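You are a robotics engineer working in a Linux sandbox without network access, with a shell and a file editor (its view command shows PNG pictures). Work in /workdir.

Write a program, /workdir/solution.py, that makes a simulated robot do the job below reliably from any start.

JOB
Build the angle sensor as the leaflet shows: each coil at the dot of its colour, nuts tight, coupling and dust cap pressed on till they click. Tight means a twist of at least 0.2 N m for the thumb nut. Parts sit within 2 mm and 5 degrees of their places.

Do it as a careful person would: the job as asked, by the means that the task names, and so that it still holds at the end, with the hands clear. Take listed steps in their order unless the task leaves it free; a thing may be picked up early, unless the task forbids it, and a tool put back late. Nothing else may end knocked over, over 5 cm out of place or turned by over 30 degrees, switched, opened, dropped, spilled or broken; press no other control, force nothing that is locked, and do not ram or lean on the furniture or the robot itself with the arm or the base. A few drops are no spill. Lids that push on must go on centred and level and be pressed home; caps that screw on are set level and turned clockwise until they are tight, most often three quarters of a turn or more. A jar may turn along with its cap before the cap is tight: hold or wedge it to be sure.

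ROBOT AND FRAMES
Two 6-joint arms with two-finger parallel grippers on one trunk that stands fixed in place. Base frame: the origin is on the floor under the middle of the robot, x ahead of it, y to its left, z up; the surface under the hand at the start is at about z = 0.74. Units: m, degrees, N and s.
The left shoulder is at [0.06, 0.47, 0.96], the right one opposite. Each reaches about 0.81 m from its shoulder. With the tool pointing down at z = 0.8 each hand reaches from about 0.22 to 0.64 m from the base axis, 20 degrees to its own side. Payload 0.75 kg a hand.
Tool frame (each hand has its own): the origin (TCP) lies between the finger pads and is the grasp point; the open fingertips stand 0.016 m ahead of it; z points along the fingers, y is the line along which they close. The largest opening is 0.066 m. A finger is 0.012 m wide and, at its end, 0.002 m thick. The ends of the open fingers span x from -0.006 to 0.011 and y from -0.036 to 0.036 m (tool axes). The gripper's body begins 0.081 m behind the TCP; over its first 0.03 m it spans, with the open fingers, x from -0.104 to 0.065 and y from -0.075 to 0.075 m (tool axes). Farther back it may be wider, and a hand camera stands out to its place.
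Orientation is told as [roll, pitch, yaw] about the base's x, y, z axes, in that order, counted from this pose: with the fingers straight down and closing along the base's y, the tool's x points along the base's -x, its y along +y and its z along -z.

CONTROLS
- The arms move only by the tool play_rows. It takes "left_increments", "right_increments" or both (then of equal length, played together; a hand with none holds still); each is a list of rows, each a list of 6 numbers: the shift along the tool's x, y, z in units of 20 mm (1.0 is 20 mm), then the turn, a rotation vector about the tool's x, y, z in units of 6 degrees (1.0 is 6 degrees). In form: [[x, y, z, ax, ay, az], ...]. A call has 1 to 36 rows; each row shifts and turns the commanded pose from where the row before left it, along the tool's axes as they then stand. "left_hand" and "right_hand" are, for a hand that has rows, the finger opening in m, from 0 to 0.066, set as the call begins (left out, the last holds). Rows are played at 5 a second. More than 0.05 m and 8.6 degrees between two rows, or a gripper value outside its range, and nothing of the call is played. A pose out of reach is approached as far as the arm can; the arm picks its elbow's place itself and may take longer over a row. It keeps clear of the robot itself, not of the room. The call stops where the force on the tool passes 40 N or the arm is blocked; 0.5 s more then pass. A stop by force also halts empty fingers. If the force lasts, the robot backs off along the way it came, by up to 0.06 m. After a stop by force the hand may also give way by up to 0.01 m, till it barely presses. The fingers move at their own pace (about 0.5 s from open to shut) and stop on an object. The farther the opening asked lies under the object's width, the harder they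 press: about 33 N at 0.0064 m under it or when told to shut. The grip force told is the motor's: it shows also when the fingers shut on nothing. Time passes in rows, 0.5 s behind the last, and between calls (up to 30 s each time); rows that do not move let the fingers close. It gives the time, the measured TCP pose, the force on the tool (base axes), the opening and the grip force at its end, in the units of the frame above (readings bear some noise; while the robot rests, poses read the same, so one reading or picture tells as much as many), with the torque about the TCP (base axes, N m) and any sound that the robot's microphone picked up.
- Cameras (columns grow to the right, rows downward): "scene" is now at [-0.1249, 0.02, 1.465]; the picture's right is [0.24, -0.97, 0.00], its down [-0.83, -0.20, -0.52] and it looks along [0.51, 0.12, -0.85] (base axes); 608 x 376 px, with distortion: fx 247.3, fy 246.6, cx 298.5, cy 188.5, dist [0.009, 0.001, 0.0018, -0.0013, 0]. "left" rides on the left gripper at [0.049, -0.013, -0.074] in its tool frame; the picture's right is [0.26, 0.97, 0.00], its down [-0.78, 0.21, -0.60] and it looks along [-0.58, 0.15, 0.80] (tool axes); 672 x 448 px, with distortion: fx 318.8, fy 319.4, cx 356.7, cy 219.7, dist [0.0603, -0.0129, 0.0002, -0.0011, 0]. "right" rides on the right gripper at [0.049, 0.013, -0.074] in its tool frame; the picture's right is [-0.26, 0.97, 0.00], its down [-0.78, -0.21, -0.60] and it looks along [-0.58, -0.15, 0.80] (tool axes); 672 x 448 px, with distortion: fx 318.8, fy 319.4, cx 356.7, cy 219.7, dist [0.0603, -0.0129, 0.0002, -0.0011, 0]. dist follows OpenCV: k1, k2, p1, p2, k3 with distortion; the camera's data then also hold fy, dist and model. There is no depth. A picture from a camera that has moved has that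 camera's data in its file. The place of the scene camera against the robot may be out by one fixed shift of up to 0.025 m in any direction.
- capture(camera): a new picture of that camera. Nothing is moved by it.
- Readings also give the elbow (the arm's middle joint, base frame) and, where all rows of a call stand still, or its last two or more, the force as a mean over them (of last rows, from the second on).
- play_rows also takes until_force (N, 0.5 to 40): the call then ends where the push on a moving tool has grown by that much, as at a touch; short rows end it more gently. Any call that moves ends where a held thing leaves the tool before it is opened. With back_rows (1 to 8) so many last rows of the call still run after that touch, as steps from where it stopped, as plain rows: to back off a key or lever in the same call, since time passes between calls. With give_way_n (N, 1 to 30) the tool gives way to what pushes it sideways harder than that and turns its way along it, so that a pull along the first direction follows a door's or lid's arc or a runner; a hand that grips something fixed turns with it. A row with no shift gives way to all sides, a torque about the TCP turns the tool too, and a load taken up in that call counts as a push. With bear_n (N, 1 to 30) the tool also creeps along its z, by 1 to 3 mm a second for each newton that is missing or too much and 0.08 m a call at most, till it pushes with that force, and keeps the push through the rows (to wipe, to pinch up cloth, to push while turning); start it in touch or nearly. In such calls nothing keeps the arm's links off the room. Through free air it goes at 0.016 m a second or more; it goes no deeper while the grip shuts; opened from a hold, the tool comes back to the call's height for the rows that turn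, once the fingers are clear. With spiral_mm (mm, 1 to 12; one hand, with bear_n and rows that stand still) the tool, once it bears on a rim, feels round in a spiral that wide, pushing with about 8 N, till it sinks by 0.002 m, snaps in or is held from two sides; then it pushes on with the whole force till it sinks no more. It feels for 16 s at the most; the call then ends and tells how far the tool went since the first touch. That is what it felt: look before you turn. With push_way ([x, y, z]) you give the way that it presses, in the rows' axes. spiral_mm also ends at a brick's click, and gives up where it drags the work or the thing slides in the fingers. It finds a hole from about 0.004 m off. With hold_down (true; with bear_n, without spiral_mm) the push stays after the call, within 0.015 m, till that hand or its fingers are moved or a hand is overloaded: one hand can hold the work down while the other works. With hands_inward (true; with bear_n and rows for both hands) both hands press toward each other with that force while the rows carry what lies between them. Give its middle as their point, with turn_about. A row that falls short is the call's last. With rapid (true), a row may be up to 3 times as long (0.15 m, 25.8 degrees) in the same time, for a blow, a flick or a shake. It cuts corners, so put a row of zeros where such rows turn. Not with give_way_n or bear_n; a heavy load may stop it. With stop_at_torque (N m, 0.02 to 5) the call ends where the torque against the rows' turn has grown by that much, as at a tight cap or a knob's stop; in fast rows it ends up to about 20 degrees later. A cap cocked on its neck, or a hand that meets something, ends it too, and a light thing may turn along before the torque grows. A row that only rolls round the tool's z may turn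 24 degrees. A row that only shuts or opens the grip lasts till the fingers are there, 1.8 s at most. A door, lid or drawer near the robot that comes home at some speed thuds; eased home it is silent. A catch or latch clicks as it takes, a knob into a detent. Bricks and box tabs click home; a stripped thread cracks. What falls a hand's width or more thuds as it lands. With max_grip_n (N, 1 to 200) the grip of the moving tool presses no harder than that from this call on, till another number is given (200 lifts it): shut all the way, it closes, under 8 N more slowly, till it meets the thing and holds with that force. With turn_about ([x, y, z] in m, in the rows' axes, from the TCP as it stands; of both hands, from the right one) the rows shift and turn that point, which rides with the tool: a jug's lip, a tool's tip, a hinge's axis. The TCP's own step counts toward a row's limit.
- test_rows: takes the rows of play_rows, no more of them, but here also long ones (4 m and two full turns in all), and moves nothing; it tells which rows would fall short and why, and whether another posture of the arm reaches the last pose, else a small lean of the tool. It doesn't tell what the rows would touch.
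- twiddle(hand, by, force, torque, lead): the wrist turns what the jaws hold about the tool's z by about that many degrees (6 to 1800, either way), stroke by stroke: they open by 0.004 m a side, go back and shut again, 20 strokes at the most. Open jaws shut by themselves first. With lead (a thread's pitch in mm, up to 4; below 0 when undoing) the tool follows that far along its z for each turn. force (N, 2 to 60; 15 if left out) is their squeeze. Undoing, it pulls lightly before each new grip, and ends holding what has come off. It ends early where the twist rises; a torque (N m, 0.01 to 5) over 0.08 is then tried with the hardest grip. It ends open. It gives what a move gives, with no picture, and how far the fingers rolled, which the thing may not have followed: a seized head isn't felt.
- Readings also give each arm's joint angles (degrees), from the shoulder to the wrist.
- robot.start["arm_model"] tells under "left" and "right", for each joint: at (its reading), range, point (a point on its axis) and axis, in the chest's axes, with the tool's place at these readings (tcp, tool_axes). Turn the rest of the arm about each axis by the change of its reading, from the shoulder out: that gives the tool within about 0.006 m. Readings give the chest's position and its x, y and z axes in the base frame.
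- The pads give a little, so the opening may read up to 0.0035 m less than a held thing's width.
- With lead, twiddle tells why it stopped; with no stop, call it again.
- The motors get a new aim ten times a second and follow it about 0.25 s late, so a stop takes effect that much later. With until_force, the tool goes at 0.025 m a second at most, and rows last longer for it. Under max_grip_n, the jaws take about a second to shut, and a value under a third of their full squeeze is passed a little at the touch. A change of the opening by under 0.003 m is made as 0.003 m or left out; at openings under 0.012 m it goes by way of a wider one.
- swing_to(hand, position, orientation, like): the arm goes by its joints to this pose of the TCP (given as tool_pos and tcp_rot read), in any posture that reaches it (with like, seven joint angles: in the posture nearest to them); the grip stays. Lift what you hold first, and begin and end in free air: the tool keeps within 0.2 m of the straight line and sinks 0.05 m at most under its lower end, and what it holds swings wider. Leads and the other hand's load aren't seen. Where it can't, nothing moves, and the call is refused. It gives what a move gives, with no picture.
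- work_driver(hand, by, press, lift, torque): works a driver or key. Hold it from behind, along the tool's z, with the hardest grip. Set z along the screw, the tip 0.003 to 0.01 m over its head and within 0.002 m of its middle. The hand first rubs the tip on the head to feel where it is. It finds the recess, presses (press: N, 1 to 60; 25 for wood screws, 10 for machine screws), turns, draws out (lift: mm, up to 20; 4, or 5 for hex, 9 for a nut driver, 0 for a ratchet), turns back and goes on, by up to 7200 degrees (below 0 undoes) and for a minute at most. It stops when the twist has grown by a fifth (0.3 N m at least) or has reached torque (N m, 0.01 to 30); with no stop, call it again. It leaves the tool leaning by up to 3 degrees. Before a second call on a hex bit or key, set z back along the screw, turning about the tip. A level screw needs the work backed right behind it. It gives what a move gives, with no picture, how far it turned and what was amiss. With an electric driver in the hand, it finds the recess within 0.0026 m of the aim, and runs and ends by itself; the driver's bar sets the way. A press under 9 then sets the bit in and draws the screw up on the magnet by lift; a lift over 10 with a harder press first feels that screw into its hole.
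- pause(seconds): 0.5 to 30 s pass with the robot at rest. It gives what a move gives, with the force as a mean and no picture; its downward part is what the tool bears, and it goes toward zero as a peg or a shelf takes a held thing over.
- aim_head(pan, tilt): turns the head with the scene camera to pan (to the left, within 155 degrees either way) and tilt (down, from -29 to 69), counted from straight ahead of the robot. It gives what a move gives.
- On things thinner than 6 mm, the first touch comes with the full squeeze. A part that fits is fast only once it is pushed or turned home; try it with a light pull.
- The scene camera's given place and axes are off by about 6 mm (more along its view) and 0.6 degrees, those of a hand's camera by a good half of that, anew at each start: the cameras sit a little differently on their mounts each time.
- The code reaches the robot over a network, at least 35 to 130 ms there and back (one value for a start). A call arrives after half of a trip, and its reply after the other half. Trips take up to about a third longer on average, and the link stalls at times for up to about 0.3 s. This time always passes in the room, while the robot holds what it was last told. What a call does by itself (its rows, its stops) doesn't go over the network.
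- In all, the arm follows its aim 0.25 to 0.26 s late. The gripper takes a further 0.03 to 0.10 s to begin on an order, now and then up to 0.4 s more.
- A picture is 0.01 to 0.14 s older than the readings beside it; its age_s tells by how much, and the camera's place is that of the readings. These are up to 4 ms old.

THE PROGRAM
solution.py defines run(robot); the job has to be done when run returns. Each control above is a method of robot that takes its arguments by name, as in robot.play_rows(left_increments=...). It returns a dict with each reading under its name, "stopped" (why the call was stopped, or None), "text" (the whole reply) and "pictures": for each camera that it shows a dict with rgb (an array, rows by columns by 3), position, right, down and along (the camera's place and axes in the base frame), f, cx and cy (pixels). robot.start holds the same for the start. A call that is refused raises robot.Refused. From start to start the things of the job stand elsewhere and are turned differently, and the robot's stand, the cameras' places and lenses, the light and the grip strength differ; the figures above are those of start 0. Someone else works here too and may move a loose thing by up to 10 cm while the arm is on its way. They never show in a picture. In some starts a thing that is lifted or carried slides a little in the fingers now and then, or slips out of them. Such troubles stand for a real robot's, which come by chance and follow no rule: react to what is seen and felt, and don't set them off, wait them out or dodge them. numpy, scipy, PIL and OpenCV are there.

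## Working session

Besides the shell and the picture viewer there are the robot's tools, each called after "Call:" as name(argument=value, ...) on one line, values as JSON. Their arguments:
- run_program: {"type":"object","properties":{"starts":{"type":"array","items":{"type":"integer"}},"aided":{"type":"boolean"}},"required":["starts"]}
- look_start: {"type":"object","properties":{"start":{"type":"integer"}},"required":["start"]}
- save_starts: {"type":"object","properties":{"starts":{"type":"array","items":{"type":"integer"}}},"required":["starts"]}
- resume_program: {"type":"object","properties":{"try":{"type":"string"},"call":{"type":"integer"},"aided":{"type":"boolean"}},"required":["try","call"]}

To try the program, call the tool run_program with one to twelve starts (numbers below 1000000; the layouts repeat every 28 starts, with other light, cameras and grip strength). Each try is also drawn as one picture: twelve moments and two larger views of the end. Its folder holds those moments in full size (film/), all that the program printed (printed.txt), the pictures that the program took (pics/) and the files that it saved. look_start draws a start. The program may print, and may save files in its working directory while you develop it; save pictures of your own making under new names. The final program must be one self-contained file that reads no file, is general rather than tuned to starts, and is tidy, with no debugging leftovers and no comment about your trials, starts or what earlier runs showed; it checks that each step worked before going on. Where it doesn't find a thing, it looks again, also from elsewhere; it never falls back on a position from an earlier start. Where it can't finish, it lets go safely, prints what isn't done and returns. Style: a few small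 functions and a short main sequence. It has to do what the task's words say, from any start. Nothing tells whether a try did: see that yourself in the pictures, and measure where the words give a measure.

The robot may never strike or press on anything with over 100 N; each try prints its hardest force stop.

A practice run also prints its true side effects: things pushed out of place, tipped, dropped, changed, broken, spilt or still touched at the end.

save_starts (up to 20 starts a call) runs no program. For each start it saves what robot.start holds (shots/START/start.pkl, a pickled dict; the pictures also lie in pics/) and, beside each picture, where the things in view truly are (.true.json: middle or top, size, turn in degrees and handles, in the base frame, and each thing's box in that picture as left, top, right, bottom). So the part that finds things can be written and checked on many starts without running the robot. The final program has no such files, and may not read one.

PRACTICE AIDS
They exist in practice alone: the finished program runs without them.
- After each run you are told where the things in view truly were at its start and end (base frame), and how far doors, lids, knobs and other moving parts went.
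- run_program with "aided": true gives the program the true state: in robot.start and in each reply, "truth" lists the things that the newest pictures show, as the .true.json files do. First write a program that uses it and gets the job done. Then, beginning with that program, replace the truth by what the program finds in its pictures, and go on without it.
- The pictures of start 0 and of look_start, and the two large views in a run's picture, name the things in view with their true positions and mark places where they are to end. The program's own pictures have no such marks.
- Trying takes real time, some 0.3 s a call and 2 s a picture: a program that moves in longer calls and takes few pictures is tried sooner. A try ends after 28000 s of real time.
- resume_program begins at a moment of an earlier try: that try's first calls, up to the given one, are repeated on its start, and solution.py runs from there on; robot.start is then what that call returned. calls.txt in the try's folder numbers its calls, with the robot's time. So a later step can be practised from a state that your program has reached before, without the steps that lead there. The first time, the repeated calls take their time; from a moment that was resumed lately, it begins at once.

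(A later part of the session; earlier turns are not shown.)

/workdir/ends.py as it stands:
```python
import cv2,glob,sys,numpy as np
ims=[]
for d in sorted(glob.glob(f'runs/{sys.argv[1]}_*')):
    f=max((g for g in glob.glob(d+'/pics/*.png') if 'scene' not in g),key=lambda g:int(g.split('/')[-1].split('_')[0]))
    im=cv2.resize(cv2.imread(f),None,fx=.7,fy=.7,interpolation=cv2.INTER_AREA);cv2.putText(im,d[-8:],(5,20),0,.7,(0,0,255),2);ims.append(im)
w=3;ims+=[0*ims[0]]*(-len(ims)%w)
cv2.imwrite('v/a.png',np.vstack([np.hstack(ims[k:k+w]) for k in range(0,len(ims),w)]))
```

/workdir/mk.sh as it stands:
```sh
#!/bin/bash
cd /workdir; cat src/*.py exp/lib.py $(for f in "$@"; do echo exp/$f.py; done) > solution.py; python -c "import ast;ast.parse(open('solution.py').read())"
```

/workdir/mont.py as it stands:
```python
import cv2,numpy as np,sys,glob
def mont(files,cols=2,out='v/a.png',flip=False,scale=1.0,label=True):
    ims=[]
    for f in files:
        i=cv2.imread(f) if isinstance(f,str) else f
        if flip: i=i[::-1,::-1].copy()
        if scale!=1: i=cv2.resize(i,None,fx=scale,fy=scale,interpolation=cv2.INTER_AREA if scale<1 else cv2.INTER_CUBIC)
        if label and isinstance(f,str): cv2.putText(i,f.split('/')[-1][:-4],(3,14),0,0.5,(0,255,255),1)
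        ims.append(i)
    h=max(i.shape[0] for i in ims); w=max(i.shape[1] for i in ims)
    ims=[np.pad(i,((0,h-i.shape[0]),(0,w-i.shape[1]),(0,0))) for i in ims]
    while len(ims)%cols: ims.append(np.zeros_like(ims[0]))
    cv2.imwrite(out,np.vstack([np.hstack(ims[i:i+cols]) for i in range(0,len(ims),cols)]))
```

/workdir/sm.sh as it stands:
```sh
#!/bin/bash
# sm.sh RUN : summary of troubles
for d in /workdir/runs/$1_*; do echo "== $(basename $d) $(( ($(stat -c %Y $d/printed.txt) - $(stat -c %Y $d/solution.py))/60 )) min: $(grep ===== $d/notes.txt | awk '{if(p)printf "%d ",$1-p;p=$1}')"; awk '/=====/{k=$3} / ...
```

Call:
run_program(starts=[168,169,170,171,172,173,174,175,176,177,178,179])

```text
start 168: the program ran to its end; ended at 1301 s after 831 calls; force stops 1, the hardest at 42 N; side effects: none; picture: runs/078_start168/film.png
truly, at the start (base frame, m): coil middle [0.328, 0.26, 0.759], turned 67.0 degrees; coil middle [0.262, 0.367, 0.753], turned -124.0 degrees; coil middle [0.266, 0.177, 0.759], turned -90.0 degrees; coil middle [0.418, 0.148, 0.753], turned 80.0 degrees; coil middle [0.247, 0.225, 0.753], turned 107.0 degrees; coil middle [0.317, 0.411, 0.753], turned -1.0 degrees; ball bearing middle [0.517, -0.137, 0.745], turned -89.0 degrees; ball bearing middle [0.573, -0.11, 0.745], turned 113.0 degrees; magnet shaft middle [0.578, 0.025, 0.779], turned -77.0 degrees; spacer middle [0.544, 0.114, 0.759], turned -112.0 degrees; spacer middle [0.472, -0.169, 0.759], turned 136.0 degrees; spacer middle [0.611, 0.326, 0.759], turned 155.0 degrees; round circuit board middle [0.302, -0.295, 0.763], turned -155.0 degrees; end plate middle [0.491, -0.318, 0.751], turned 96.0 degrees; thumb nut middle [0.273, 0.083, 0.747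], turned -62.0 degrees; thumb nut middle [0.241, 0.006, 0.747], turned -85.0 degrees
truly, at the end (base frame, m): ball bearing middle [0.42, 0.0, 0.821], turned 150.0 degrees; magnet shaft middle [0.42, 0.0, 0.8], turned -85.0 degrees; spacer middle [0.39, -0.052, 0.779], turned -126.0 degrees; spacer middle [0.39, 0.052, 0.779], turned 104.0 degrees; round circuit board middle [0.42, 0.0, 0.811], turned -90.0 degrees; end plate middle [0.42, 0.0, 0.81], turned -90.0 degrees; thumb nut middle [0.48, 0.0, 0.818], turned 142.0 degrees; thumb nut middle [0.39, -0.052, 0.818], turned 80.0 degrees; thumb nut middle [0.39, 0.052, 0.818], turned 105.0 degrees; shaft coupling middle [0.42, 0.0, 0.838], turned -116.0 degrees; dust cap middle [0.375, 0.0, 0.821], turned -15.0 degrees
Trying again: the part slipped out of the fingers
Trying again: the part slipped out of the fingers
The angle sensor is built.

start 169: the program ran to its end; ended at 1225 s after 770 calls; force stops 0; side effects: none; picture: runs/078_start169/film.png
truly, at the start (base frame, m): coil middle [0.369, 0.243, 0.759], turned -94.0 degrees; coil middle [0.464, 0.355, 0.753], turned 166.0 degrees; coil middle [0.313, 0.199, 0.759], turned -102.0 degrees; coil middle [0.474, 0.162, 0.753], turned 158.0 degrees; coil middle [0.312, 0.278, 0.759], turned 95.0 degrees; coil middle [0.296, 0.423, 0.753], turned 149.0 degrees; ball bearing middle [0.224, 0.002, 0.745], turned 36.0 degrees; ball bearing middle [0.456, -0.387, 0.745], turned 57.0 degrees; magnet shaft middle [0.437, 0.312, 0.759], turned 94.0 degrees; spacer middle [0.397, 0.156, 0.759], turned 80.0 degrees; spacer middle [0.545, 0.126, 0.759], turned 67.0 degrees; spacer middle [0.629, 0.275, 0.759], turned 45.0 degrees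; round circuit board middle [0.325, -0.333, 0.763], turned -150.0 degrees; end plate middle [0.517, -0.258, 0.751], turned -91.0 degrees; thumb nut middle [0.295, 0.107, 0.747], turned -100.0 degrees; thumb nut middle [0.292, 0.004, 0.747], turned -148.0 degrees
truly, at the end (base frame, m): ball bearing middle [0.42, 0.0, 0.821], turned 64.0 degrees; magnet shaft middle [0.42, 0.0, 0.8], turned 51.0 degrees; spacer middle [0.39, 0.052, 0.779], turned 53.0 degrees; round circuit board middle [0.42, 0.0, 0.811], turned -90.0 degrees; end plate middle [0.42, 0.0, 0.81], turned -90.0 degrees; thumb nut middle [0.39, 0.052, 0.818], turned 76.0 degrees; thumb nut middle [0.48, 0.0, 0.818], turned -3.0 degrees; thumb nut middle [0.39, -0.052, 0.818], turned 42.0 degrees; shaft coupling middle [0.42, 0.0, 0.838], turned 2.0 degrees; dust cap middle [0.375, 0.0, 0.821], turned 88.0 degrees
The angle sensor is built.

start 170: the program ran to its end; ended at 1347 s after 892 calls; force stops 0; side effects: none; picture: runs/078_start170/film.png
truly, at the start (base frame, m): coil middle [0.45, 0.333, 0.752], turned -90.0 degrees; coil middle [0.496, 0.448, 0.753], turned -54.0 degrees; coil middle [0.34, 0.238, 0.759], turned -90.0 degrees; coil middle [0.377, 0.244, 0.759], turned -71.0 degrees; coil middle [0.314, 0.31, 0.759], turned 28.0 degrees; coil middle [0.493, 0.399, 0.753], turned -61.0 degrees; ball bearing middle [0.604, 0.064, 0.745], turned 75.0 degrees; ball bearing middle [0.6, -0.012, 0.745], turned 75.0 degrees; magnet shaft middle [0.721, 0.37, 0.779], turned 130.0 degrees; spacer middle [0.58, 0.374, 0.759], turned -53.0 degrees; spacer middle [0.58, -0.128, 0.759], turned 119.0 degrees; spacer middle [0.518, -0.095, 0.759], turned -29.0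 degrees; round circuit board middle [0.332, -0.315, 0.76], turned 32.0 degrees; end plate middle [0.55, -0.262, 0.751], turned -169.0 degrees; thumb nut middle [0.344, 0.107, 0.747], turned -111.0 degrees; thumb nut middle [0.34, 0.028, 0.747], turned 175.0 degrees
truly, at the end (base frame, m): coil middle [0.45, 0.333, 0.752], turned -90.0 degrees; coil middle [0.496, 0.448, 0.753], turned -54.0 degrees; coil middle [0.669, 0.166, 0.752], turned 179.0 degrees; coil middle [0.47, 0.01, 0.773], turned -91.0 degrees; coil middle [0.505, 0.03, 0.773], turned -12.0 degrees; coil middle [0.504, 0.07, 0.773], turned -63.0 degrees; ball bearing middle [0.47, 0.05, 0.765], turned 44.0 degrees; ball bearing middle [0.6, -0.012, 0.745], turned 75.0 degrees; magnet shaft middle [0.721, 0.37, 0.779], turned 130.0 degrees; spacer middle [0.58, 0.374, 0.759], turned -53.0 degrees; spacer middle [0.58, -0.128, 0.759], turned 119.0 degrees; spacer middle [0.518, -0.095, 0.759], turned -29.0 degrees; round circuit board middle [0.332, -0.315, 0.76], turned 32.0 degrees; end plate middle [0.55, -0.262, 0.751], turned -169.0 degrees; thumb nut middle [0.344, 0.107, 0.747], turned -111.0 degrees; thumb nut middle [0.34, 0.028, 0.747], turned 175.0 degrees
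Trying again: the part slipped out of the fingers
Trying again: no blue coil was found that can be taken
Trying again: no blue coil was found that can be taken
Trying again: no blue coil was found that can be taken
Trying again: no blue coil was found that can be taken
Trying again: no blue coil was found that can be taken
Trying again: no blue coil was found that can be taken
Trying again: no blue coil was found that can be taken
Trying again: no blue coil was found that can be taken
Not fitted: blue coil, red coil, yellow coil, magnet shaft, spacer, spacer, spacer, circuit board, end plate, bearing, thumb nut, thumb nut, thumb nut, dust cap, coupling

start 171: the program ran to its end; ended at 1384 s after 893 calls; force stops 1, the hardest at 40 N; side effects: none; picture: runs/078_start171/film.png
truly, at the start (base frame, m): coil middle [0.439, 0.258, 0.759], turned -79.0 degrees; coil middle [0.399, 0.372, 0.753], turned 20.0 degrees; coil middle [0.426, 0.204, 0.759], turned -89.0 degrees; coil middle [0.465, 0.144, 0.756], turned -130.0 degrees; coil middle [0.342, 0.191, 0.753], turned -123.0 degrees; coil middle [0.568, 0.317, 0.753], turned -5.0 degrees; ball bearing middle [0.327, 0.274, 0.745], turned -40.0 degrees; ball bearing middle [0.634, 0.092, 0.745], turned 56.0 degrees; magnet shaft middle [0.554, 0.16, 0.779], turned -173.0 degrees; spacer middle [0.401, 0.429, 0.759], turned -8.0 degrees; spacer middle [0.662, 0.291, 0.759], turned 77.0 degrees; spacer middle [0.532, 0.356, 0.759], turned -28.0 degrees; round circuit board middle [0.45, -0.409, 0.753], turned -71.0 degrees; end plate middle [0.687, -0.304, 0.751], turned -38.0 degrees; thumb nut middle [0.369, 0.074, 0.747], turned 43.0 degrees; thumb nut middle [0.381, -0.101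, 0.747], turned -39.0 degrees
truly, at the end (base frame, m): coil middle [0.485, 0.02, 0.773], turned 82.0 degrees; ball bearing middle [0.52, 0.0, 0.821], turned 59.0 degrees; magnet shaft middle [0.52, 0.0, 0.8], turned 168.0 degrees; spacer middle [0.49, -0.052, 0.779], turned 42.0 degrees; spacer middle [0.49, 0.052, 0.779], turned 11.0 degrees; round circuit board middle [0.52, 0.0, 0.811], turned -90.0 degrees; end plate middle [0.52, 0.0, 0.81], turned -90.0 degrees; thumb nut middle [0.49, -0.052, 0.818], turned 136.0 degrees; thumb nut middle [0.58, 0.0, 0.818], turned 148.0 degrees; thumb nut middle [0.49, 0.052, 0.818], turned 126.0 degrees; shaft coupling middle [0.52, 0.0, 0.838], turned 37.0 degrees; dust cap middle [0.475, 0.0, 0.821], turned 140.0 degrees
The angle sensor is built.

start 172: the program ran to its end; ended at 1351 s after 839 calls; force stops 0; side effects: none; picture: runs/078_start172/film.png
truly, at the start (base frame, m): coil middle [0.422, 0.424, 0.759], turned -98.0 degrees; coil middle [0.328, 0.5, 0.753], turned 78.0 degrees; coil middle [0.336, 0.347, 0.753], turned -52.0 degrees; coil middle [0.417, 0.361, 0.759], turned -141.0 degrees; coil middle [0.367, 0.423, 0.759], turned 33.0 degrees; coil middle [0.47, 0.378, 0.759], turned 36.0 degrees; ball bearing middle [0.623, 0.499, 0.745], turned 130.0 degrees; ball bearing middle [0.652, 0.114, 0.745], turned -70.0 degrees; magnet shaft middle [0.39, 0.224, 0.779], turned 5.0 degrees; spacer middle [0.567, 0.299, 0.759], turned 131.0 degrees; spacer middle [0.505, 0.329, 0.759], turned -74.0 degrees; spacer middle [0.637, 0.214, 0.759], turned 2.0 degrees; round circuit board middle [0.411, -0.239, 0.759], turned 172.0 degrees; end plate middle [0.614, -0.247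, 0.751], turned -164.0 degrees; thumb nut middle [0.324, 0.271, 0.747], turned -33.0 degrees; thumb nut middle [0.331, 0.213, 0.747], turned 4.0 degrees
truly, at the end (base frame, m): ball bearing middle [0.52, 0.15, 0.82], turned 27.0 degrees; round circuit board middle [0.52, 0.15, 0.811], turned -90.0 degrees; end plate middle [0.52, 0.15, 0.81], turned -90.0 degrees; thumb nut middle [0.49, 0.098, 0.818], turned 110.0 degrees; thumb nut middle [0.58, 0.15, 0.818], turned 109.0 degrees; thumb nut middle [0.49, 0.202, 0.818], turned -107.0 degrees; shaft coupling middle [0.52, 0.15, 0.838], turned -32.0 degrees; dust cap middle [0.475, 0.151, 0.821], turned -45.0 degrees
The angle sensor is built.

start 173: the program ran to its end; ended at 1390 s after 819 calls; force stops 0; side effects: none; picture: runs/078_start173/film.png
truly, at the start (base frame, m): coil middle [0.434, 0.218, 0.753], turned -62.0 degrees; coil middle [0.348, 0.464, 0.753], turned -141.0 degrees; coil middle [0.245, 0.207, 0.753], turned -40.0 degrees; coil middle [0.356, 0.194, 0.756], turned -93.0 degrees; coil middle [0.307, 0.324, 0.759], turned 176.0 degrees; coil middle [0.324, 0.392, 0.756], turned 172.0 degrees; ball bearing middle [0.242, 0.065, 0.745], turned 176.0 degrees; ball bearing middle [0.484, -0.132, 0.745], turned -112.0 degrees; magnet shaft middle [0.653, 0.357, 0.779], turned 143.0 degrees; spacer middle [0.402, 0.401, 0.759], turned 85.0 degrees; spacer middle [0.603, 0.107, 0.759], turned 72.0 degrees; spacer middle [0.448, 0.388, 0.759], turned 1.0 degrees; round circuit board middle [0.302, -0.295, 0.762], turned 104.0 degrees; end plate middle [0.528, -0.279, 0.751], turned -9.0 degrees; thumb nut middle [0.252, 0.156, 0.747], turned 73.0 degrees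; thumb nut middle [0.221, -0.016, 0.747], turned 8.0 degrees
truly, at the end (base frame, m): ball bearing middle [0.42, 0.05, 0.82], turned -30.0 degrees; spacer middle [0.39, 0.102, 0.779], turned 46.0 degrees; spacer middle [0.39, -0.002, 0.779], turned 48.0 degrees; round circuit board middle [0.42, 0.05, 0.811], turned -90.0 degrees; end plate middle [0.42, 0.05, 0.81], turned -90.0 degrees; thumb nut middle [0.39, 0.102, 0.818], turned 92.0 degrees; thumb nut middle [0.48, 0.05, 0.818], turned -78.0 degrees; thumb nut middle [0.39, -0.002, 0.818], turned 97.0 degrees; shaft coupling middle [0.42, 0.05, 0.838], turned -105.0 degrees; dust cap middle [0.375, 0.05, 0.821], turned 113.0 degrees
Trying again: the part slipped out of the fingers
Trying again: the part slipped out of the fingers
Trying again: the part slipped out of the fingers
Trying again: the part slipped out of the fingers
The angle sensor is built.

start 174: the program ran to its end; ended at 1283 s after 802 calls; force stops 0; side effects: none; picture: runs/078_start174/film.png
truly, at the start (base frame, m): coil middle [0.528, 0.26, 0.753], turned 57.0 degrees; coil middle [0.462, 0.484, 0.753], turned 149.0 degrees; coil middle [0.41, 0.299, 0.759], turned -87.0 degrees; coil middle [0.43, 0.231, 0.752], turned 0.0 degrees; coil middle [0.38, 0.381, 0.759], turned 11.0 degrees; coil middle [0.431, 0.388, 0.759], turned -30.0 degrees; ball bearing middle [0.337, 0.156, 0.745], turned 87.0 degrees; ball bearing middle [0.395, 0.021, 0.745], turned 114.0 degrees; magnet shaft middle [0.569, 0.277, 0.759], turned -172.0 degrees; spacer middle [0.375, 0.503, 0.759], turned -112.0 degrees; spacer middle [0.525, 0.429, 0.759], turned -147.0 degrees; spacer middle [0.411, 0.19, 0.759],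 turned -159.0 degrees; round circuit board middle [0.38, -0.185, 0.763], turned -88.0 degrees; end plate middle [0.616, -0.219, 0.751], turned 7.0 degrees; thumb nut middle [0.323, 0.237, 0.747], turned -53.0 degrees; thumb nut middle [0.417, -0.045, 0.747], turned -65.0 degrees
truly, at the end (base frame, m): coil middle [0.485, 0.08, 0.773], turned -168.0 degrees; ball bearing middle [0.52, 0.1, 0.821], turned 129.0 degrees; spacer middle [0.49, 0.152, 0.779], turned 4.0 degrees; spacer middle [0.49, 0.048, 0.779], turned -175.0 degrees; round circuit board middle [0.52, 0.1, 0.811], turned -90.0 degrees; end plate middle [0.52, 0.1, 0.81], turned -90.0 degrees; thumb nut middle [0.49, 0.048, 0.818], turned 58.0 degrees; thumb nut middle [0.49, 0.152, 0.818], turned 96.0 degrees; thumb nut middle [0.58, 0.1, 0.818], turned 13.0 degrees; shaft coupling middle [0.52, 0.1, 0.838], turned -123.0 degrees; dust cap middle [0.475, 0.1, 0.821], turned 0.0 degrees
Trying again: something is in the way of the fingers
The angle sensor is built.

start 175: the program ran to its end; ended at 1496 s after 973 calls; force stops 0; side effects: none; picture: runs/078_start175/film.png
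truly, at the start (base frame, m): coil middle [0.465, 0.195, 0.759], turned -116.0 degrees; coil middle [0.477, 0.382, 0.753], turned 130.0 degrees; coil middle [0.353, 0.127, 0.756], turned 117.0 degrees; coil middle [0.421, 0.18, 0.759], turned -90.0 degrees; coil middle [0.415, 0.245, 0.759], turned -59.0 degrees; coil middle [0.577, 0.315, 0.753], turned 133.0 degrees; ball bearing middle [0.541, 0.115, 0.745], turned 173.0 degrees; ball bearing middle [0.648, -0.053, 0.745], turned 66.0 degrees; magnet shaft middle [0.319, 0.247, 0.779], turned -87.0 degrees; spacer middle [0.508, 0.305, 0.759], turned 34.0 degrees; spacer middle [0.579, 0.274, 0.759], turned -105.0 degrees; spacer middle [0.641, 0.043, 0.759], turned 84.0 degrees; round circuit board middle [0.455, -0.439, 0.759], turned 48.0 degrees; end plate middle [0.655, -0.305, 0.751], turned -89.0 degrees; thumb nut middle [0.397, 0.074, 0.747], turned 7.0 degrees; thumb nut middle [0.395, -0.015, 0.747], turned 80.0 degrees
truly, at the end (base frame, m): ball bearing middle [0.519, -0.05, 0.82], turned 118.0 degrees; magnet shaft middle [0.52, -0.05, 0.8], turned 7.0 degrees; spacer middle [0.49, 0.002, 0.779], turned -122.0 degrees; round circuit board middle [0.52, -0.05, 0.811], turned -90.0 degrees; end plate middle [0.52, -0.05, 0.81], turned -90.0 degrees; thumb nut middle [0.49, 0.002, 0.818], turned 93.0 degrees; thumb nut middle [0.49, -0.102, 0.818], turned -162.0 degrees; thumb nut middle [0.58, -0.05, 0.818], turned 119.0 degrees; shaft coupling middle [0.52, -0.05, 0.838], turned -73.0 degrees; dust cap middle [0.475, -0.049, 0.821], turned 18.0 degrees
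Trying again: the fingers did not close on the yellow coil
The angle sensor is built.

start 176: the program ran to its end; ended at 1139 s after 706 calls; force stops 1, the hardest at 43 N; side effects: none; picture: runs/078_start176/film.png
truly, at the start (base frame, m): coil middle [0.439, 0.257, 0.753], turned -134.0 degrees; coil middle [0.309, 0.373, 0.759], turned 85.0 degrees; coil middle [0.315, 0.224, 0.759], turned 130.0 degrees; coil middle [0.466, 0.207, 0.753], turned -126.0 degrees; coil middle [0.31, 0.286, 0.759], turned 122.0 degrees; coil middle [0.381, 0.384, 0.756], turned 75.0 degrees; ball bearing middle [0.585, 0.302, 0.745], turned 16.0 degrees; ball bearing middle [0.496, -0.333, 0.745], turned -108.0 degrees; magnet shaft middle [0.486, 0.43, 0.779], turned 95.0 degrees; spacer middle [0.469, 0.38, 0.759], turned 137.0 degrees; spacer middle [0.59, 0.15, 0.759], turned -172.0 degrees; spacer middle [0.599, 0.251, 0.759], turned -11.0 degrees; round circuit board middle [0.311, -0.223, 0.763], turned -171.0 degrees; end plate middle [0.501, -0.163, 0.751], turned -72.0 degrees; thumb nut middle [0.262, 0.133, 0.747], turned 136.0 degrees; thumb nut middle [0.285, -0.009, 0.747], turned -170.0 degrees
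truly, at the end (base frame, m): ball bearing middle [0.42, 0.05, 0.821], turned 70.0 degrees; spacer middle [0.39, -0.002, 0.779], turned -36.0 degrees; round circuit board middle [0.42, 0.05, 0.811], turned -90.0 degrees; end plate middle [0.42, 0.049, 0.81], turned -90.0 degrees; thumb nut middle [0.39, -0.002, 0.818], turned -155.0 degrees; thumb nut middle [0.48, 0.05, 0.818], turned -89.0 degrees; thumb nut middle [0.39, 0.102, 0.818], turned -147.0 degrees; shaft coupling middle [0.42, 0.05, 0.838], turned -14.0 degrees; dust cap middle [0.375, 0.05, 0.821], turned 130.0 degrees
The angle sensor is built.

start 177: the program ran to its end; ended at 1404 s after 866 calls; force stops 1, the hardest at 80 N; side effects: none; picture: runs/078_start177/film.png
truly, at the start (base frame, m): coil middle [0.304, 0.316, 0.759], turned 101.0 degrees; coil middle [0.267, 0.437, 0.753], turned 168.0 degrees; coil middle [0.261, 0.227, 0.759], turned 70.0 degrees; coil middle [0.31, 0.193, 0.756], turned -41.0 degrees; coil middle [0.256, 0.28, 0.759], turned -5.0 degrees; coil middle [0.41, 0.394, 0.753], turned 173.0 degrees; ball bearing middle [0.531, 0.391, 0.745], turned -99.0 degrees; ball bearing middle [0.249, -0.006, 0.745], turned 76.0 degrees; magnet shaft middle [0.356, 0.229, 0.759], turned 166.0 degrees; spacer middle [0.425, 0.257, 0.759], turned 69.0 degrees; spacer middle [0.424, 0.432, 0.759], turned -111.0 degrees; spacer middle [0.314, 0.422, 0.759], turned -83.0 degrees; round circuit board middle [0.239, -0.219, 0.763], turned -163.0 degrees; end plate middle [0.44, -0.274, 0.751], turned -4.0 degrees; thumb nut middle [0.248, 0.166, 0.747], turned -124.0 degrees; thumb nut middle [0.233, 0.057, 0.747], turned -6.0 degrees
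truly, at the end (base frame, m): ball bearing middle [0.37, 0.05, 0.821], turned 150.0 degrees; spacer middle [0.34, -0.002, 0.779], turned -99.0 degrees; round circuit board middle [0.37, 0.05, 0.811], turned -90.0 degrees; end plate middle [0.37, 0.05, 0.81], turned -90.0 degrees; thumb nut middle [0.34, -0.002, 0.818], turned -104.0 degrees; thumb nut middle [0.34, 0.102, 0.818], turned -14.0 degrees; thumb nut middle [0.43, 0.05, 0.818], turned -75.0 degrees; shaft coupling middle [0.37, 0.05, 0.838], turned 60.0 degrees; dust cap middle [0.325, 0.05, 0.821], turned 118.0 degrees
Trying again: something is in the way of the fingers
Trying again: the circuit board sits too far askew in the fingers
Trying again: something is in the way of the fingers
The angle sensor is built.

start 178: the program ran to its end; ended at 1288 s after 820 calls; force stops 0; side effects: none; picture: runs/078_start178/film.png
truly, at the start (base frame, m): coil middle [0.503, 0.372, 0.753], turned -44.0 degrees; coil middle [0.35, 0.477, 0.753], turned 22.0 degrees; coil middle [0.367, 0.277, 0.759], turned -160.0 degrees; coil middle [0.66, 0.177, 0.753], turned -102.0 degrees; coil middle [0.403, 0.369, 0.759], turned 16.0 degrees; coil middle [0.518, 0.438, 0.753], turned 123.0 degrees; ball bearing middle [0.541, -0.053, 0.745], turned 73.0 degrees; ball bearing middle [0.635, 0.067, 0.745], turned 114.0 degrees; magnet shaft middle [0.405, 0.509, 0.779], turned 4.0 degrees; spacer middle [0.538, 0.298, 0.759], turned 153.0 degrees; spacer middle [0.701, 0.148, 0.759], turned -169.0 degrees; spacer middle [0.685, 0.102, 0.759], turned -83.0 degrees; round circuit board middle [0.355, -0.193, 0.761], turned 109.0 degrees; end plate middle [0.591, -0.181, 0.751], turned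 -78.0 degrees; thumb nut middle [0.353, 0.149, 0.747], turned 148.0 degrees; thumb nut middle [0.402, 0.133, 0.747], turned -79.0 degrees
truly, at the end (base frame, m): coil middle [0.485, 0.08, 0.773], turned -84.0 degrees; ball bearing middle [0.519, 0.1, 0.82], turned 93.0 degrees; spacer middle [0.49, 0.049, 0.779], turned -119.0 degrees; round circuit board middle [0.52, 0.101, 0.811], turned -90.0 degrees; end plate middle [0.52, 0.101, 0.81], turned -90.0 degrees; thumb nut middle [0.49, 0.048, 0.818], turned -81.0 degrees; thumb nut middle [0.49, 0.152, 0.818], turned -1.0 degrees; thumb nut middle [0.58, 0.1, 0.818], turned -66.0 degrees; shaft coupling middle [0.519, 0.1, 0.838], turned 140.0 degrees; dust cap middle [0.475, 0.101, 0.821], turned 46.0 degrees
The angle sensor is built.

start 179: the program ran to its end; ended at 1162 s after 722 calls; force stops 0; side effects: none; picture: runs/078_start179/film.png
truly, at the start (base frame, m): coil middle [0.336, 0.385, 0.759], turned 151.0 degrees; coil middle [0.236, 0.393, 0.753], turned -4.0 degrees; coil middle [0.3, 0.3, 0.759], turned -103.0 degrees; coil middle [0.346, 0.288, 0.759], turned -90.0 degrees; coil middle [0.227, 0.336, 0.753], turned -124.0 degrees; coil middle [0.478, 0.442, 0.753], turned -15.0 degrees; ball bearing middle [0.694, 0.384, 0.745], turned -76.0 degrees; ball bearing middle [0.231, 0.091, 0.745], turned 176.0 degrees; magnet shaft middle [0.261, 0.212, 0.779], turned 34.0 degrees; spacer middle [0.355, 0.443, 0.759], turned -165.0 degrees; spacer middle [0.56, 0.165, 0.759], turned -49.0 degrees; spacer middle [0.53, 0.33, 0.765], turned -88.0 degrees; round circuit board middle [0.277, -0.177, 0.763], turned -55.0 degrees; end plate middle [0.554, -0.274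, 0.751], turned 93.0 degrees; thumb nut middle [0.24, 0.275, 0.747], turned -125.0 degrees; thumb nut middle [0.283, 0.094, 0.747], turned 28.0 degrees
truly, at the end (base frame, m): coil middle [0.385, 0.08, 0.773], turned 140.0 degrees; ball bearing middle [0.42, 0.1, 0.82], turned -120.0 degrees; spacer middle [0.39, 0.152, 0.779], turned -88.0 degrees; spacer middle [0.389, 0.048, 0.779], turned 138.0 degrees; round circuit board middle [0.42, 0.1, 0.811], turned -90.0 degrees; end plate middle [0.42, 0.1, 0.81], turned -90.0 degrees; thumb nut middle [0.39, 0.048, 0.818], turned 69.0 degrees; thumb nut middle [0.39, 0.152, 0.818], turned 167.0 degrees; thumb nut middle [0.48, 0.1, 0.818], turned 154.0 degrees; shaft coupling middle [0.42, 0.1, 0.838], turned -163.0 degrees; dust cap middle [0.375, 0.1, 0.821], turned 41.0 degrees
The angle sensor is built.
```

```bash
cd /workdir; python ends.py 078; for s in 168 171 176 177; do echo "## $s"; grep -n -i "force\|stopp" runs/078_start$s/calls.txt | cut -c1-260 | head; done; head -5 runs/078_start177/calls.txt | cut -c1-300
```

```text
## 168
## 171
## 176
## 177
1 1.3 s swing_to
2 3.5 s swing_to
3 4.7 s aim_head
4 4.8 s capture
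5 9.2 s play_rows
```

View /workdir/v/a.png

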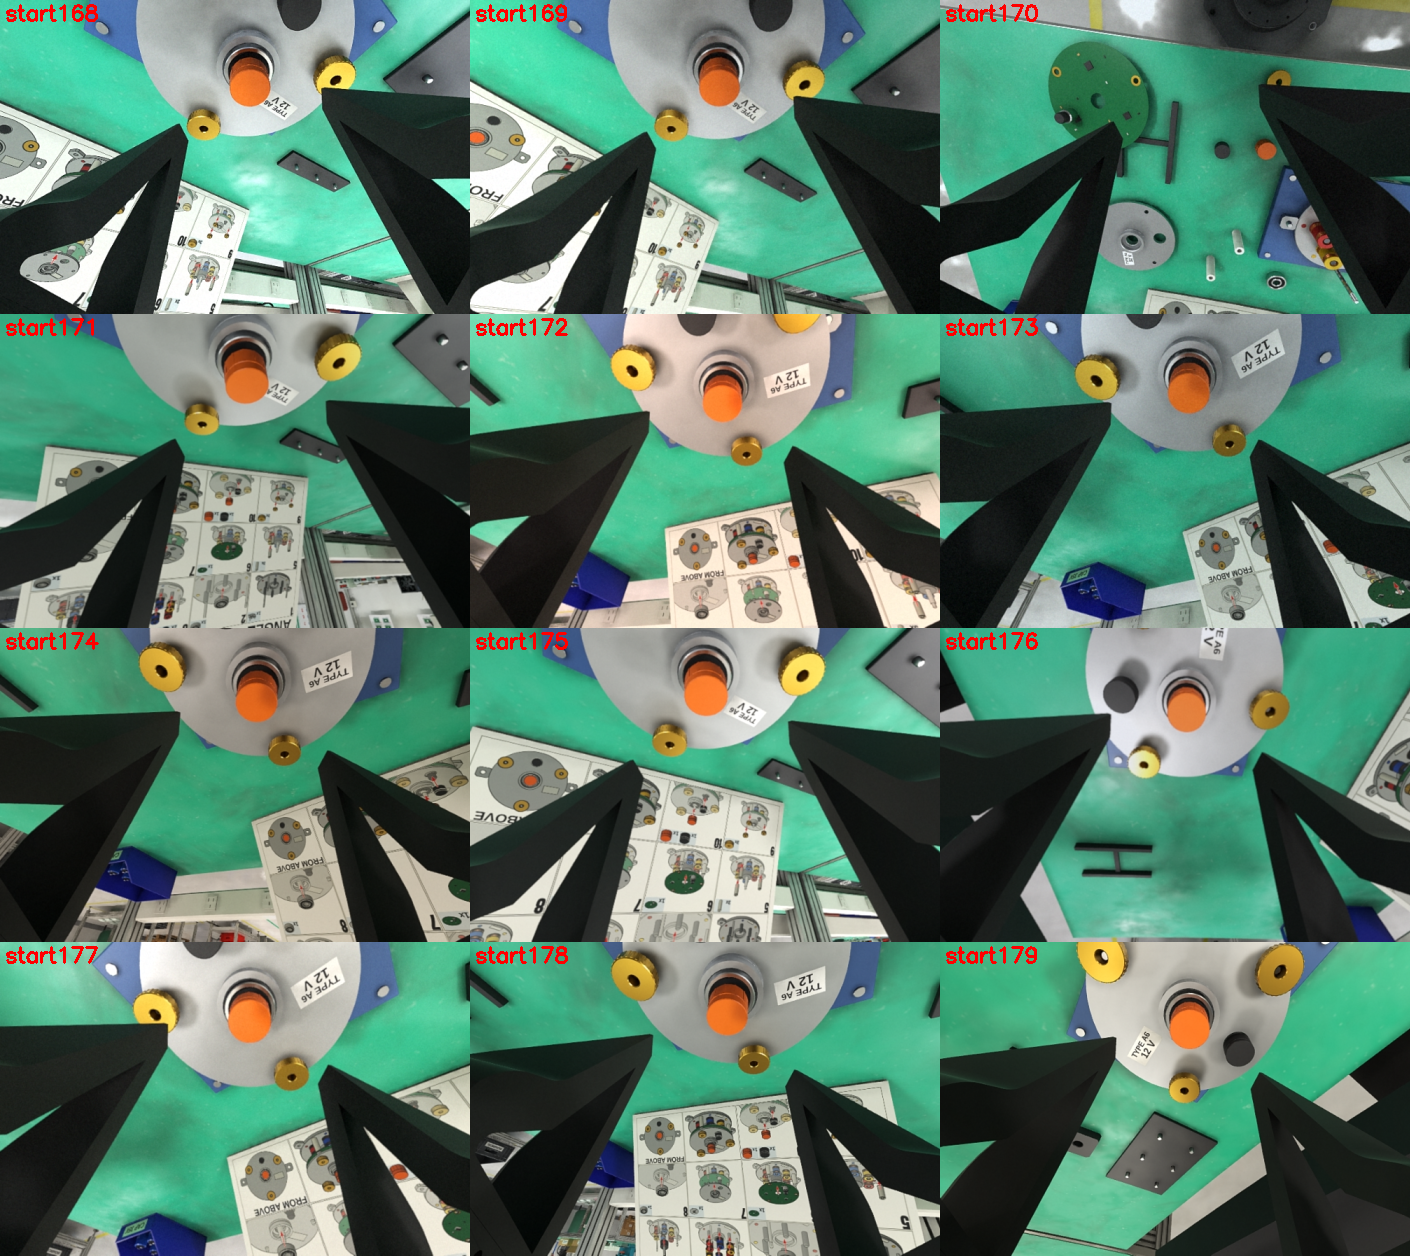

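View /workdir/runs/078_start170/film.png

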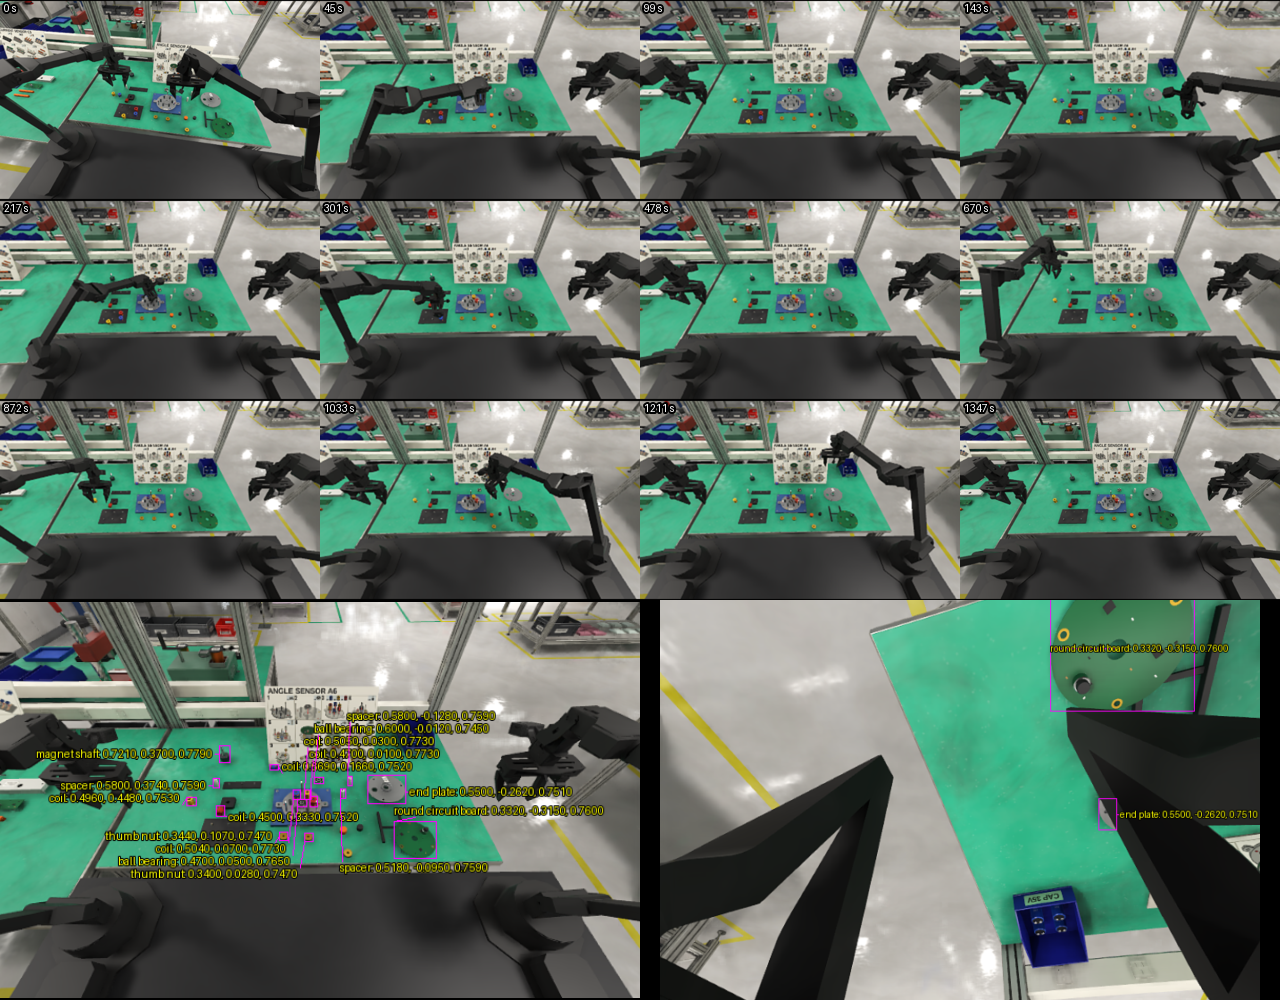

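```bash
cd /workdir && cp -r src src_v2 && ./mk.sh full
```

```text
(no output)
```

Call:
run_program(starts=[170,177], aided=true)

```text
start 170: the program ran to its end; ended at 1282 s after 809 calls; force stops 0; side effects: none; picture: runs/079_start170/film.png
truly, at the start (base frame, m): coil middle [0.45, 0.333, 0.752], turned -90.0 degrees; coil middle [0.496, 0.448, 0.753], turned -54.0 degrees; coil middle [0.34, 0.238, 0.759], turned -90.0 degrees; coil middle [0.377, 0.244, 0.759], turned -71.0 degrees; coil middle [0.314, 0.31, 0.759], turned 28.0 degrees; coil middle [0.493, 0.399, 0.753], turned -61.0 degrees; ball bearing middle [0.604, 0.064, 0.745], turned 75.0 degrees; ball bearing middle [0.6, -0.012, 0.745], turned 75.0 degrees; magnet shaft middle [0.721, 0.37, 0.779], turned 130.0 degrees; spacer middle [0.58, 0.374, 0.759], turned -53.0 degrees; spacer middle [0.58, -0.128, 0.759], turned 119.0 degrees; spacer middle [0.518, -0.095, 0.759], turned -29.0 degrees; round circuit board middle [0.332, -0.315, 0.76], turned 32.0 degrees; end plate middle [0.55, -0.262, 0.751], turned -169.0 degrees; thumb nut middle [0.344, 0.107, 0.747], turned -111.0 degrees; thumb nut middle [0.34, 0.028, 0.747], turned 175.0 degrees
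truly, at the end (base frame, m): ball bearing middle [0.47, 0.05, 0.821], turned 67.0 degrees; round circuit board middle [0.47, 0.05, 0.811], turned -90.0 degrees; end plate middle [0.47, 0.05, 0.81], turned -90.0 degrees; thumb nut middle [0.53, 0.05, 0.818], turned -83.0 degrees; thumb nut middle [0.44, 0.102, 0.818], turned 162.0 degrees; thumb nut middle [0.44, -0.002, 0.818], turned 28.0 degrees; shaft coupling middle [0.47, 0.05, 0.838], turned -149.0 degrees; dust cap middle [0.425, 0.05, 0.821], turned -100.0 degrees
fitted 19 cpu 81 rss [355, 275]

start 177: the program ran to its end; ended at 1389 s after 833 calls; force stops 0; side effects: none; picture: runs/079_start177/film.png
truly, at the start (base frame, m): coil middle [0.304, 0.316, 0.759], turned 101.0 degrees; coil middle [0.267, 0.437, 0.753], turned 168.0 degrees; coil middle [0.261, 0.227, 0.759], turned 70.0 degrees; coil middle [0.31, 0.193, 0.756], turned -41.0 degrees; coil middle [0.256, 0.28, 0.759], turned -5.0 degrees; coil middle [0.41, 0.394, 0.753], turned 173.0 degrees; ball bearing middle [0.531, 0.391, 0.745], turned -99.0 degrees; ball bearing middle [0.249, -0.006, 0.745], turned 76.0 degrees; magnet shaft middle [0.356, 0.229, 0.759], turned 166.0 degrees; spacer middle [0.425, 0.257, 0.759], turned 69.0 degrees; spacer middle [0.424, 0.432, 0.759], turned -111.0 degrees; spacer middle [0.314, 0.422, 0.759], turned -83.0 degrees; round circuit board middle [0.239, -0.219, 0.763], turned -163.0 degrees; end plate middle [0.44, -0.274, 0.751], turned -4.0 degrees; thumb nut middle [0.248, 0.166, 0.747], turned -124.0 degrees; thumb nut middle [0.233, 0.057, 0.747], turned -6.0 degrees
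truly, at the end (base frame, m): ball bearing middle [0.369, 0.051, 0.82], turned -30.0 degrees; spacer middle [0.34, -0.002, 0.779], turned 84.0 degrees; round circuit board middle [0.369, 0.05, 0.811], turned -90.0 degrees; end plate middle [0.369, 0.05, 0.81], turned -90.0 degrees; thumb nut middle [0.34, -0.002, 0.818], turned 121.0 degrees; thumb nut middle [0.34, 0.102, 0.818], turned -31.0 degrees; thumb nut middle [0.43, 0.05, 0.818], turned -93.0 degrees; shaft coupling middle [0.369, 0.051, 0.838], turned 10.0 degrees; dust cap middle [0.324, 0.05, 0.821], turned 41.0 degrees
fitted 19 cpu 109 rss [354, 280]
```

```bash
cd /workdir; cat pm.py; ./sm.sh 079; awk '{print $4}' runs/078_start177/calls.txt | sort | uniq -c; awk 'NF>4' runs/078_start177/calls.txt | head; cat runs/078_start177/printed.txt; ls runs/078_start177/pics | grep png | sed 's/_.*//' | tr '\n' ' '; grep -n "=====" runs/079_start177/notes.txt | cut -c1-50
```

```text
# pm.py RUN_startS from to [scale] [out] : montage of the program's pictures
import sys,glob,os,re
from mont import mont
run,lo,hi=sys.argv[1],int(sys.argv[2]),int(sys.argv[3]);s=float(sys.argv[4]) if len(sys.argv)>4 else .66
F=sorted((int(os.path.basename(f).split('_')[0]),f) for f in glob.glob(f'runs/{run}/pics/*.png'))
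mont([f for n,f in F if lo<=n<=hi],int(1400/(672*s)),sys.argv[5] if len(sys.argv)>5 else 'v/a.png',scale=s)
== 079_start170 56 min: 44 25 20 22 25 27 24 25 24 28 32 28 30 41 108 84 66 33 
    232 1x 5:  something is in the way of the fingers
== 079_start177 54 min: 42 20 27 20 25 26 22 87 27 28 25 50 28 52 58 75 62 25 
    280 1x 7:  something is in the way of the fingers
    454 1x 11:  the circuit board sits too far askew in the fingers
    637 1x 15:  something is in the way of the fingers
    802 1x 18:  something is in the way of the fingers
      1 aim_head
    188 capture
    675 play_rows
      2 swing_to
Trying again: something is in the way of the fingers
Trying again: the circuit board sits too far askew in the fingers
Trying again: something is in the way of the fingers
The angle sensor is built.
000 000 000 004 006 009 011 014 018 020 023 025 028 032 035 037 040 042 046 048 051 053 057 059 062 064 066 069 071 073 076 078 080 084 086 088 091 093 095 098 100 102 104 107 111 121 125 136 155 157 164 167 173 178 181 191 195 201 206 209 216 219 225 230 232 244 247 253 258 260 269 272 280 285 287 295 299 304 309 312 319 325 335 337 339 341 344 346 348 350 352 354 356 359 361 363 366 368 370 372 374 376 384 386 394 401 404 410 415 418 425 429 435 440 442 454 457 463 468 470 476 480 486 491 495 498 505 509 517 520 530 533 537 542 547 549 551 556 559 565 569 574 577 580 582 587 590 595 606 621 625 630 633 683 685 694 698 752 754 761 763 765 767 769 771 773 775 777 779 781 785 787 789 791 793 795 797 799 801 804 811 815 868 871 880 883 894 897 906 909 923 66:93 ===== 0 bearing t 152 cpu 30 rss [293,216]
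96:135 ===== 1 yellow coil t 239 cpu 37 rss [332,2
114:155 ===== 2 red coil t 271 cpu 40 rss [347,255
132:182 ===== 3 blue coil t 305 cpu 43 rss [349,25
150:202 ===== 4 blue coil t 340 cpu 46 rss [349,26
168:227 ===== 5 red coil t 372 cpu 49 rss [349,267
189:253 ===== 6 yellow coil t 411 cpu 53 rss [349,
207:275 ===== 7 magnet shaft t 443 cpu 56 rss [349
259:362 ===== 8 spacer t 574 cpu 66 rss [349,259]
278:389 ===== 9 spacer t 620 cpu 70 rss [354,270]
301:417 ===== 10 spacer t 668 cpu 74 rss [354,271]
320:442 ===== 11 circuit board t 706 cpu 78 rss [3
356:492 ===== 12 end plate t 788 cpu 82 rss [354,2
379:520 ===== 13 bearing t 822 cpu 85 rss [354,273
417:572 ===== 14 thumb nut t 900 cpu 89 rss [354,2
460:630 ===== 15 thumb nut t 1010 cpu 93 rss [354,
515:705 ===== 16 thumb nut t 1148 cpu 99 rss [354,
561:767 ===== 17 dust cap t 1283 cpu 103 rss [354,
580:792 ===== 18 coupling t 1321 cpu 105 rss [354,
```

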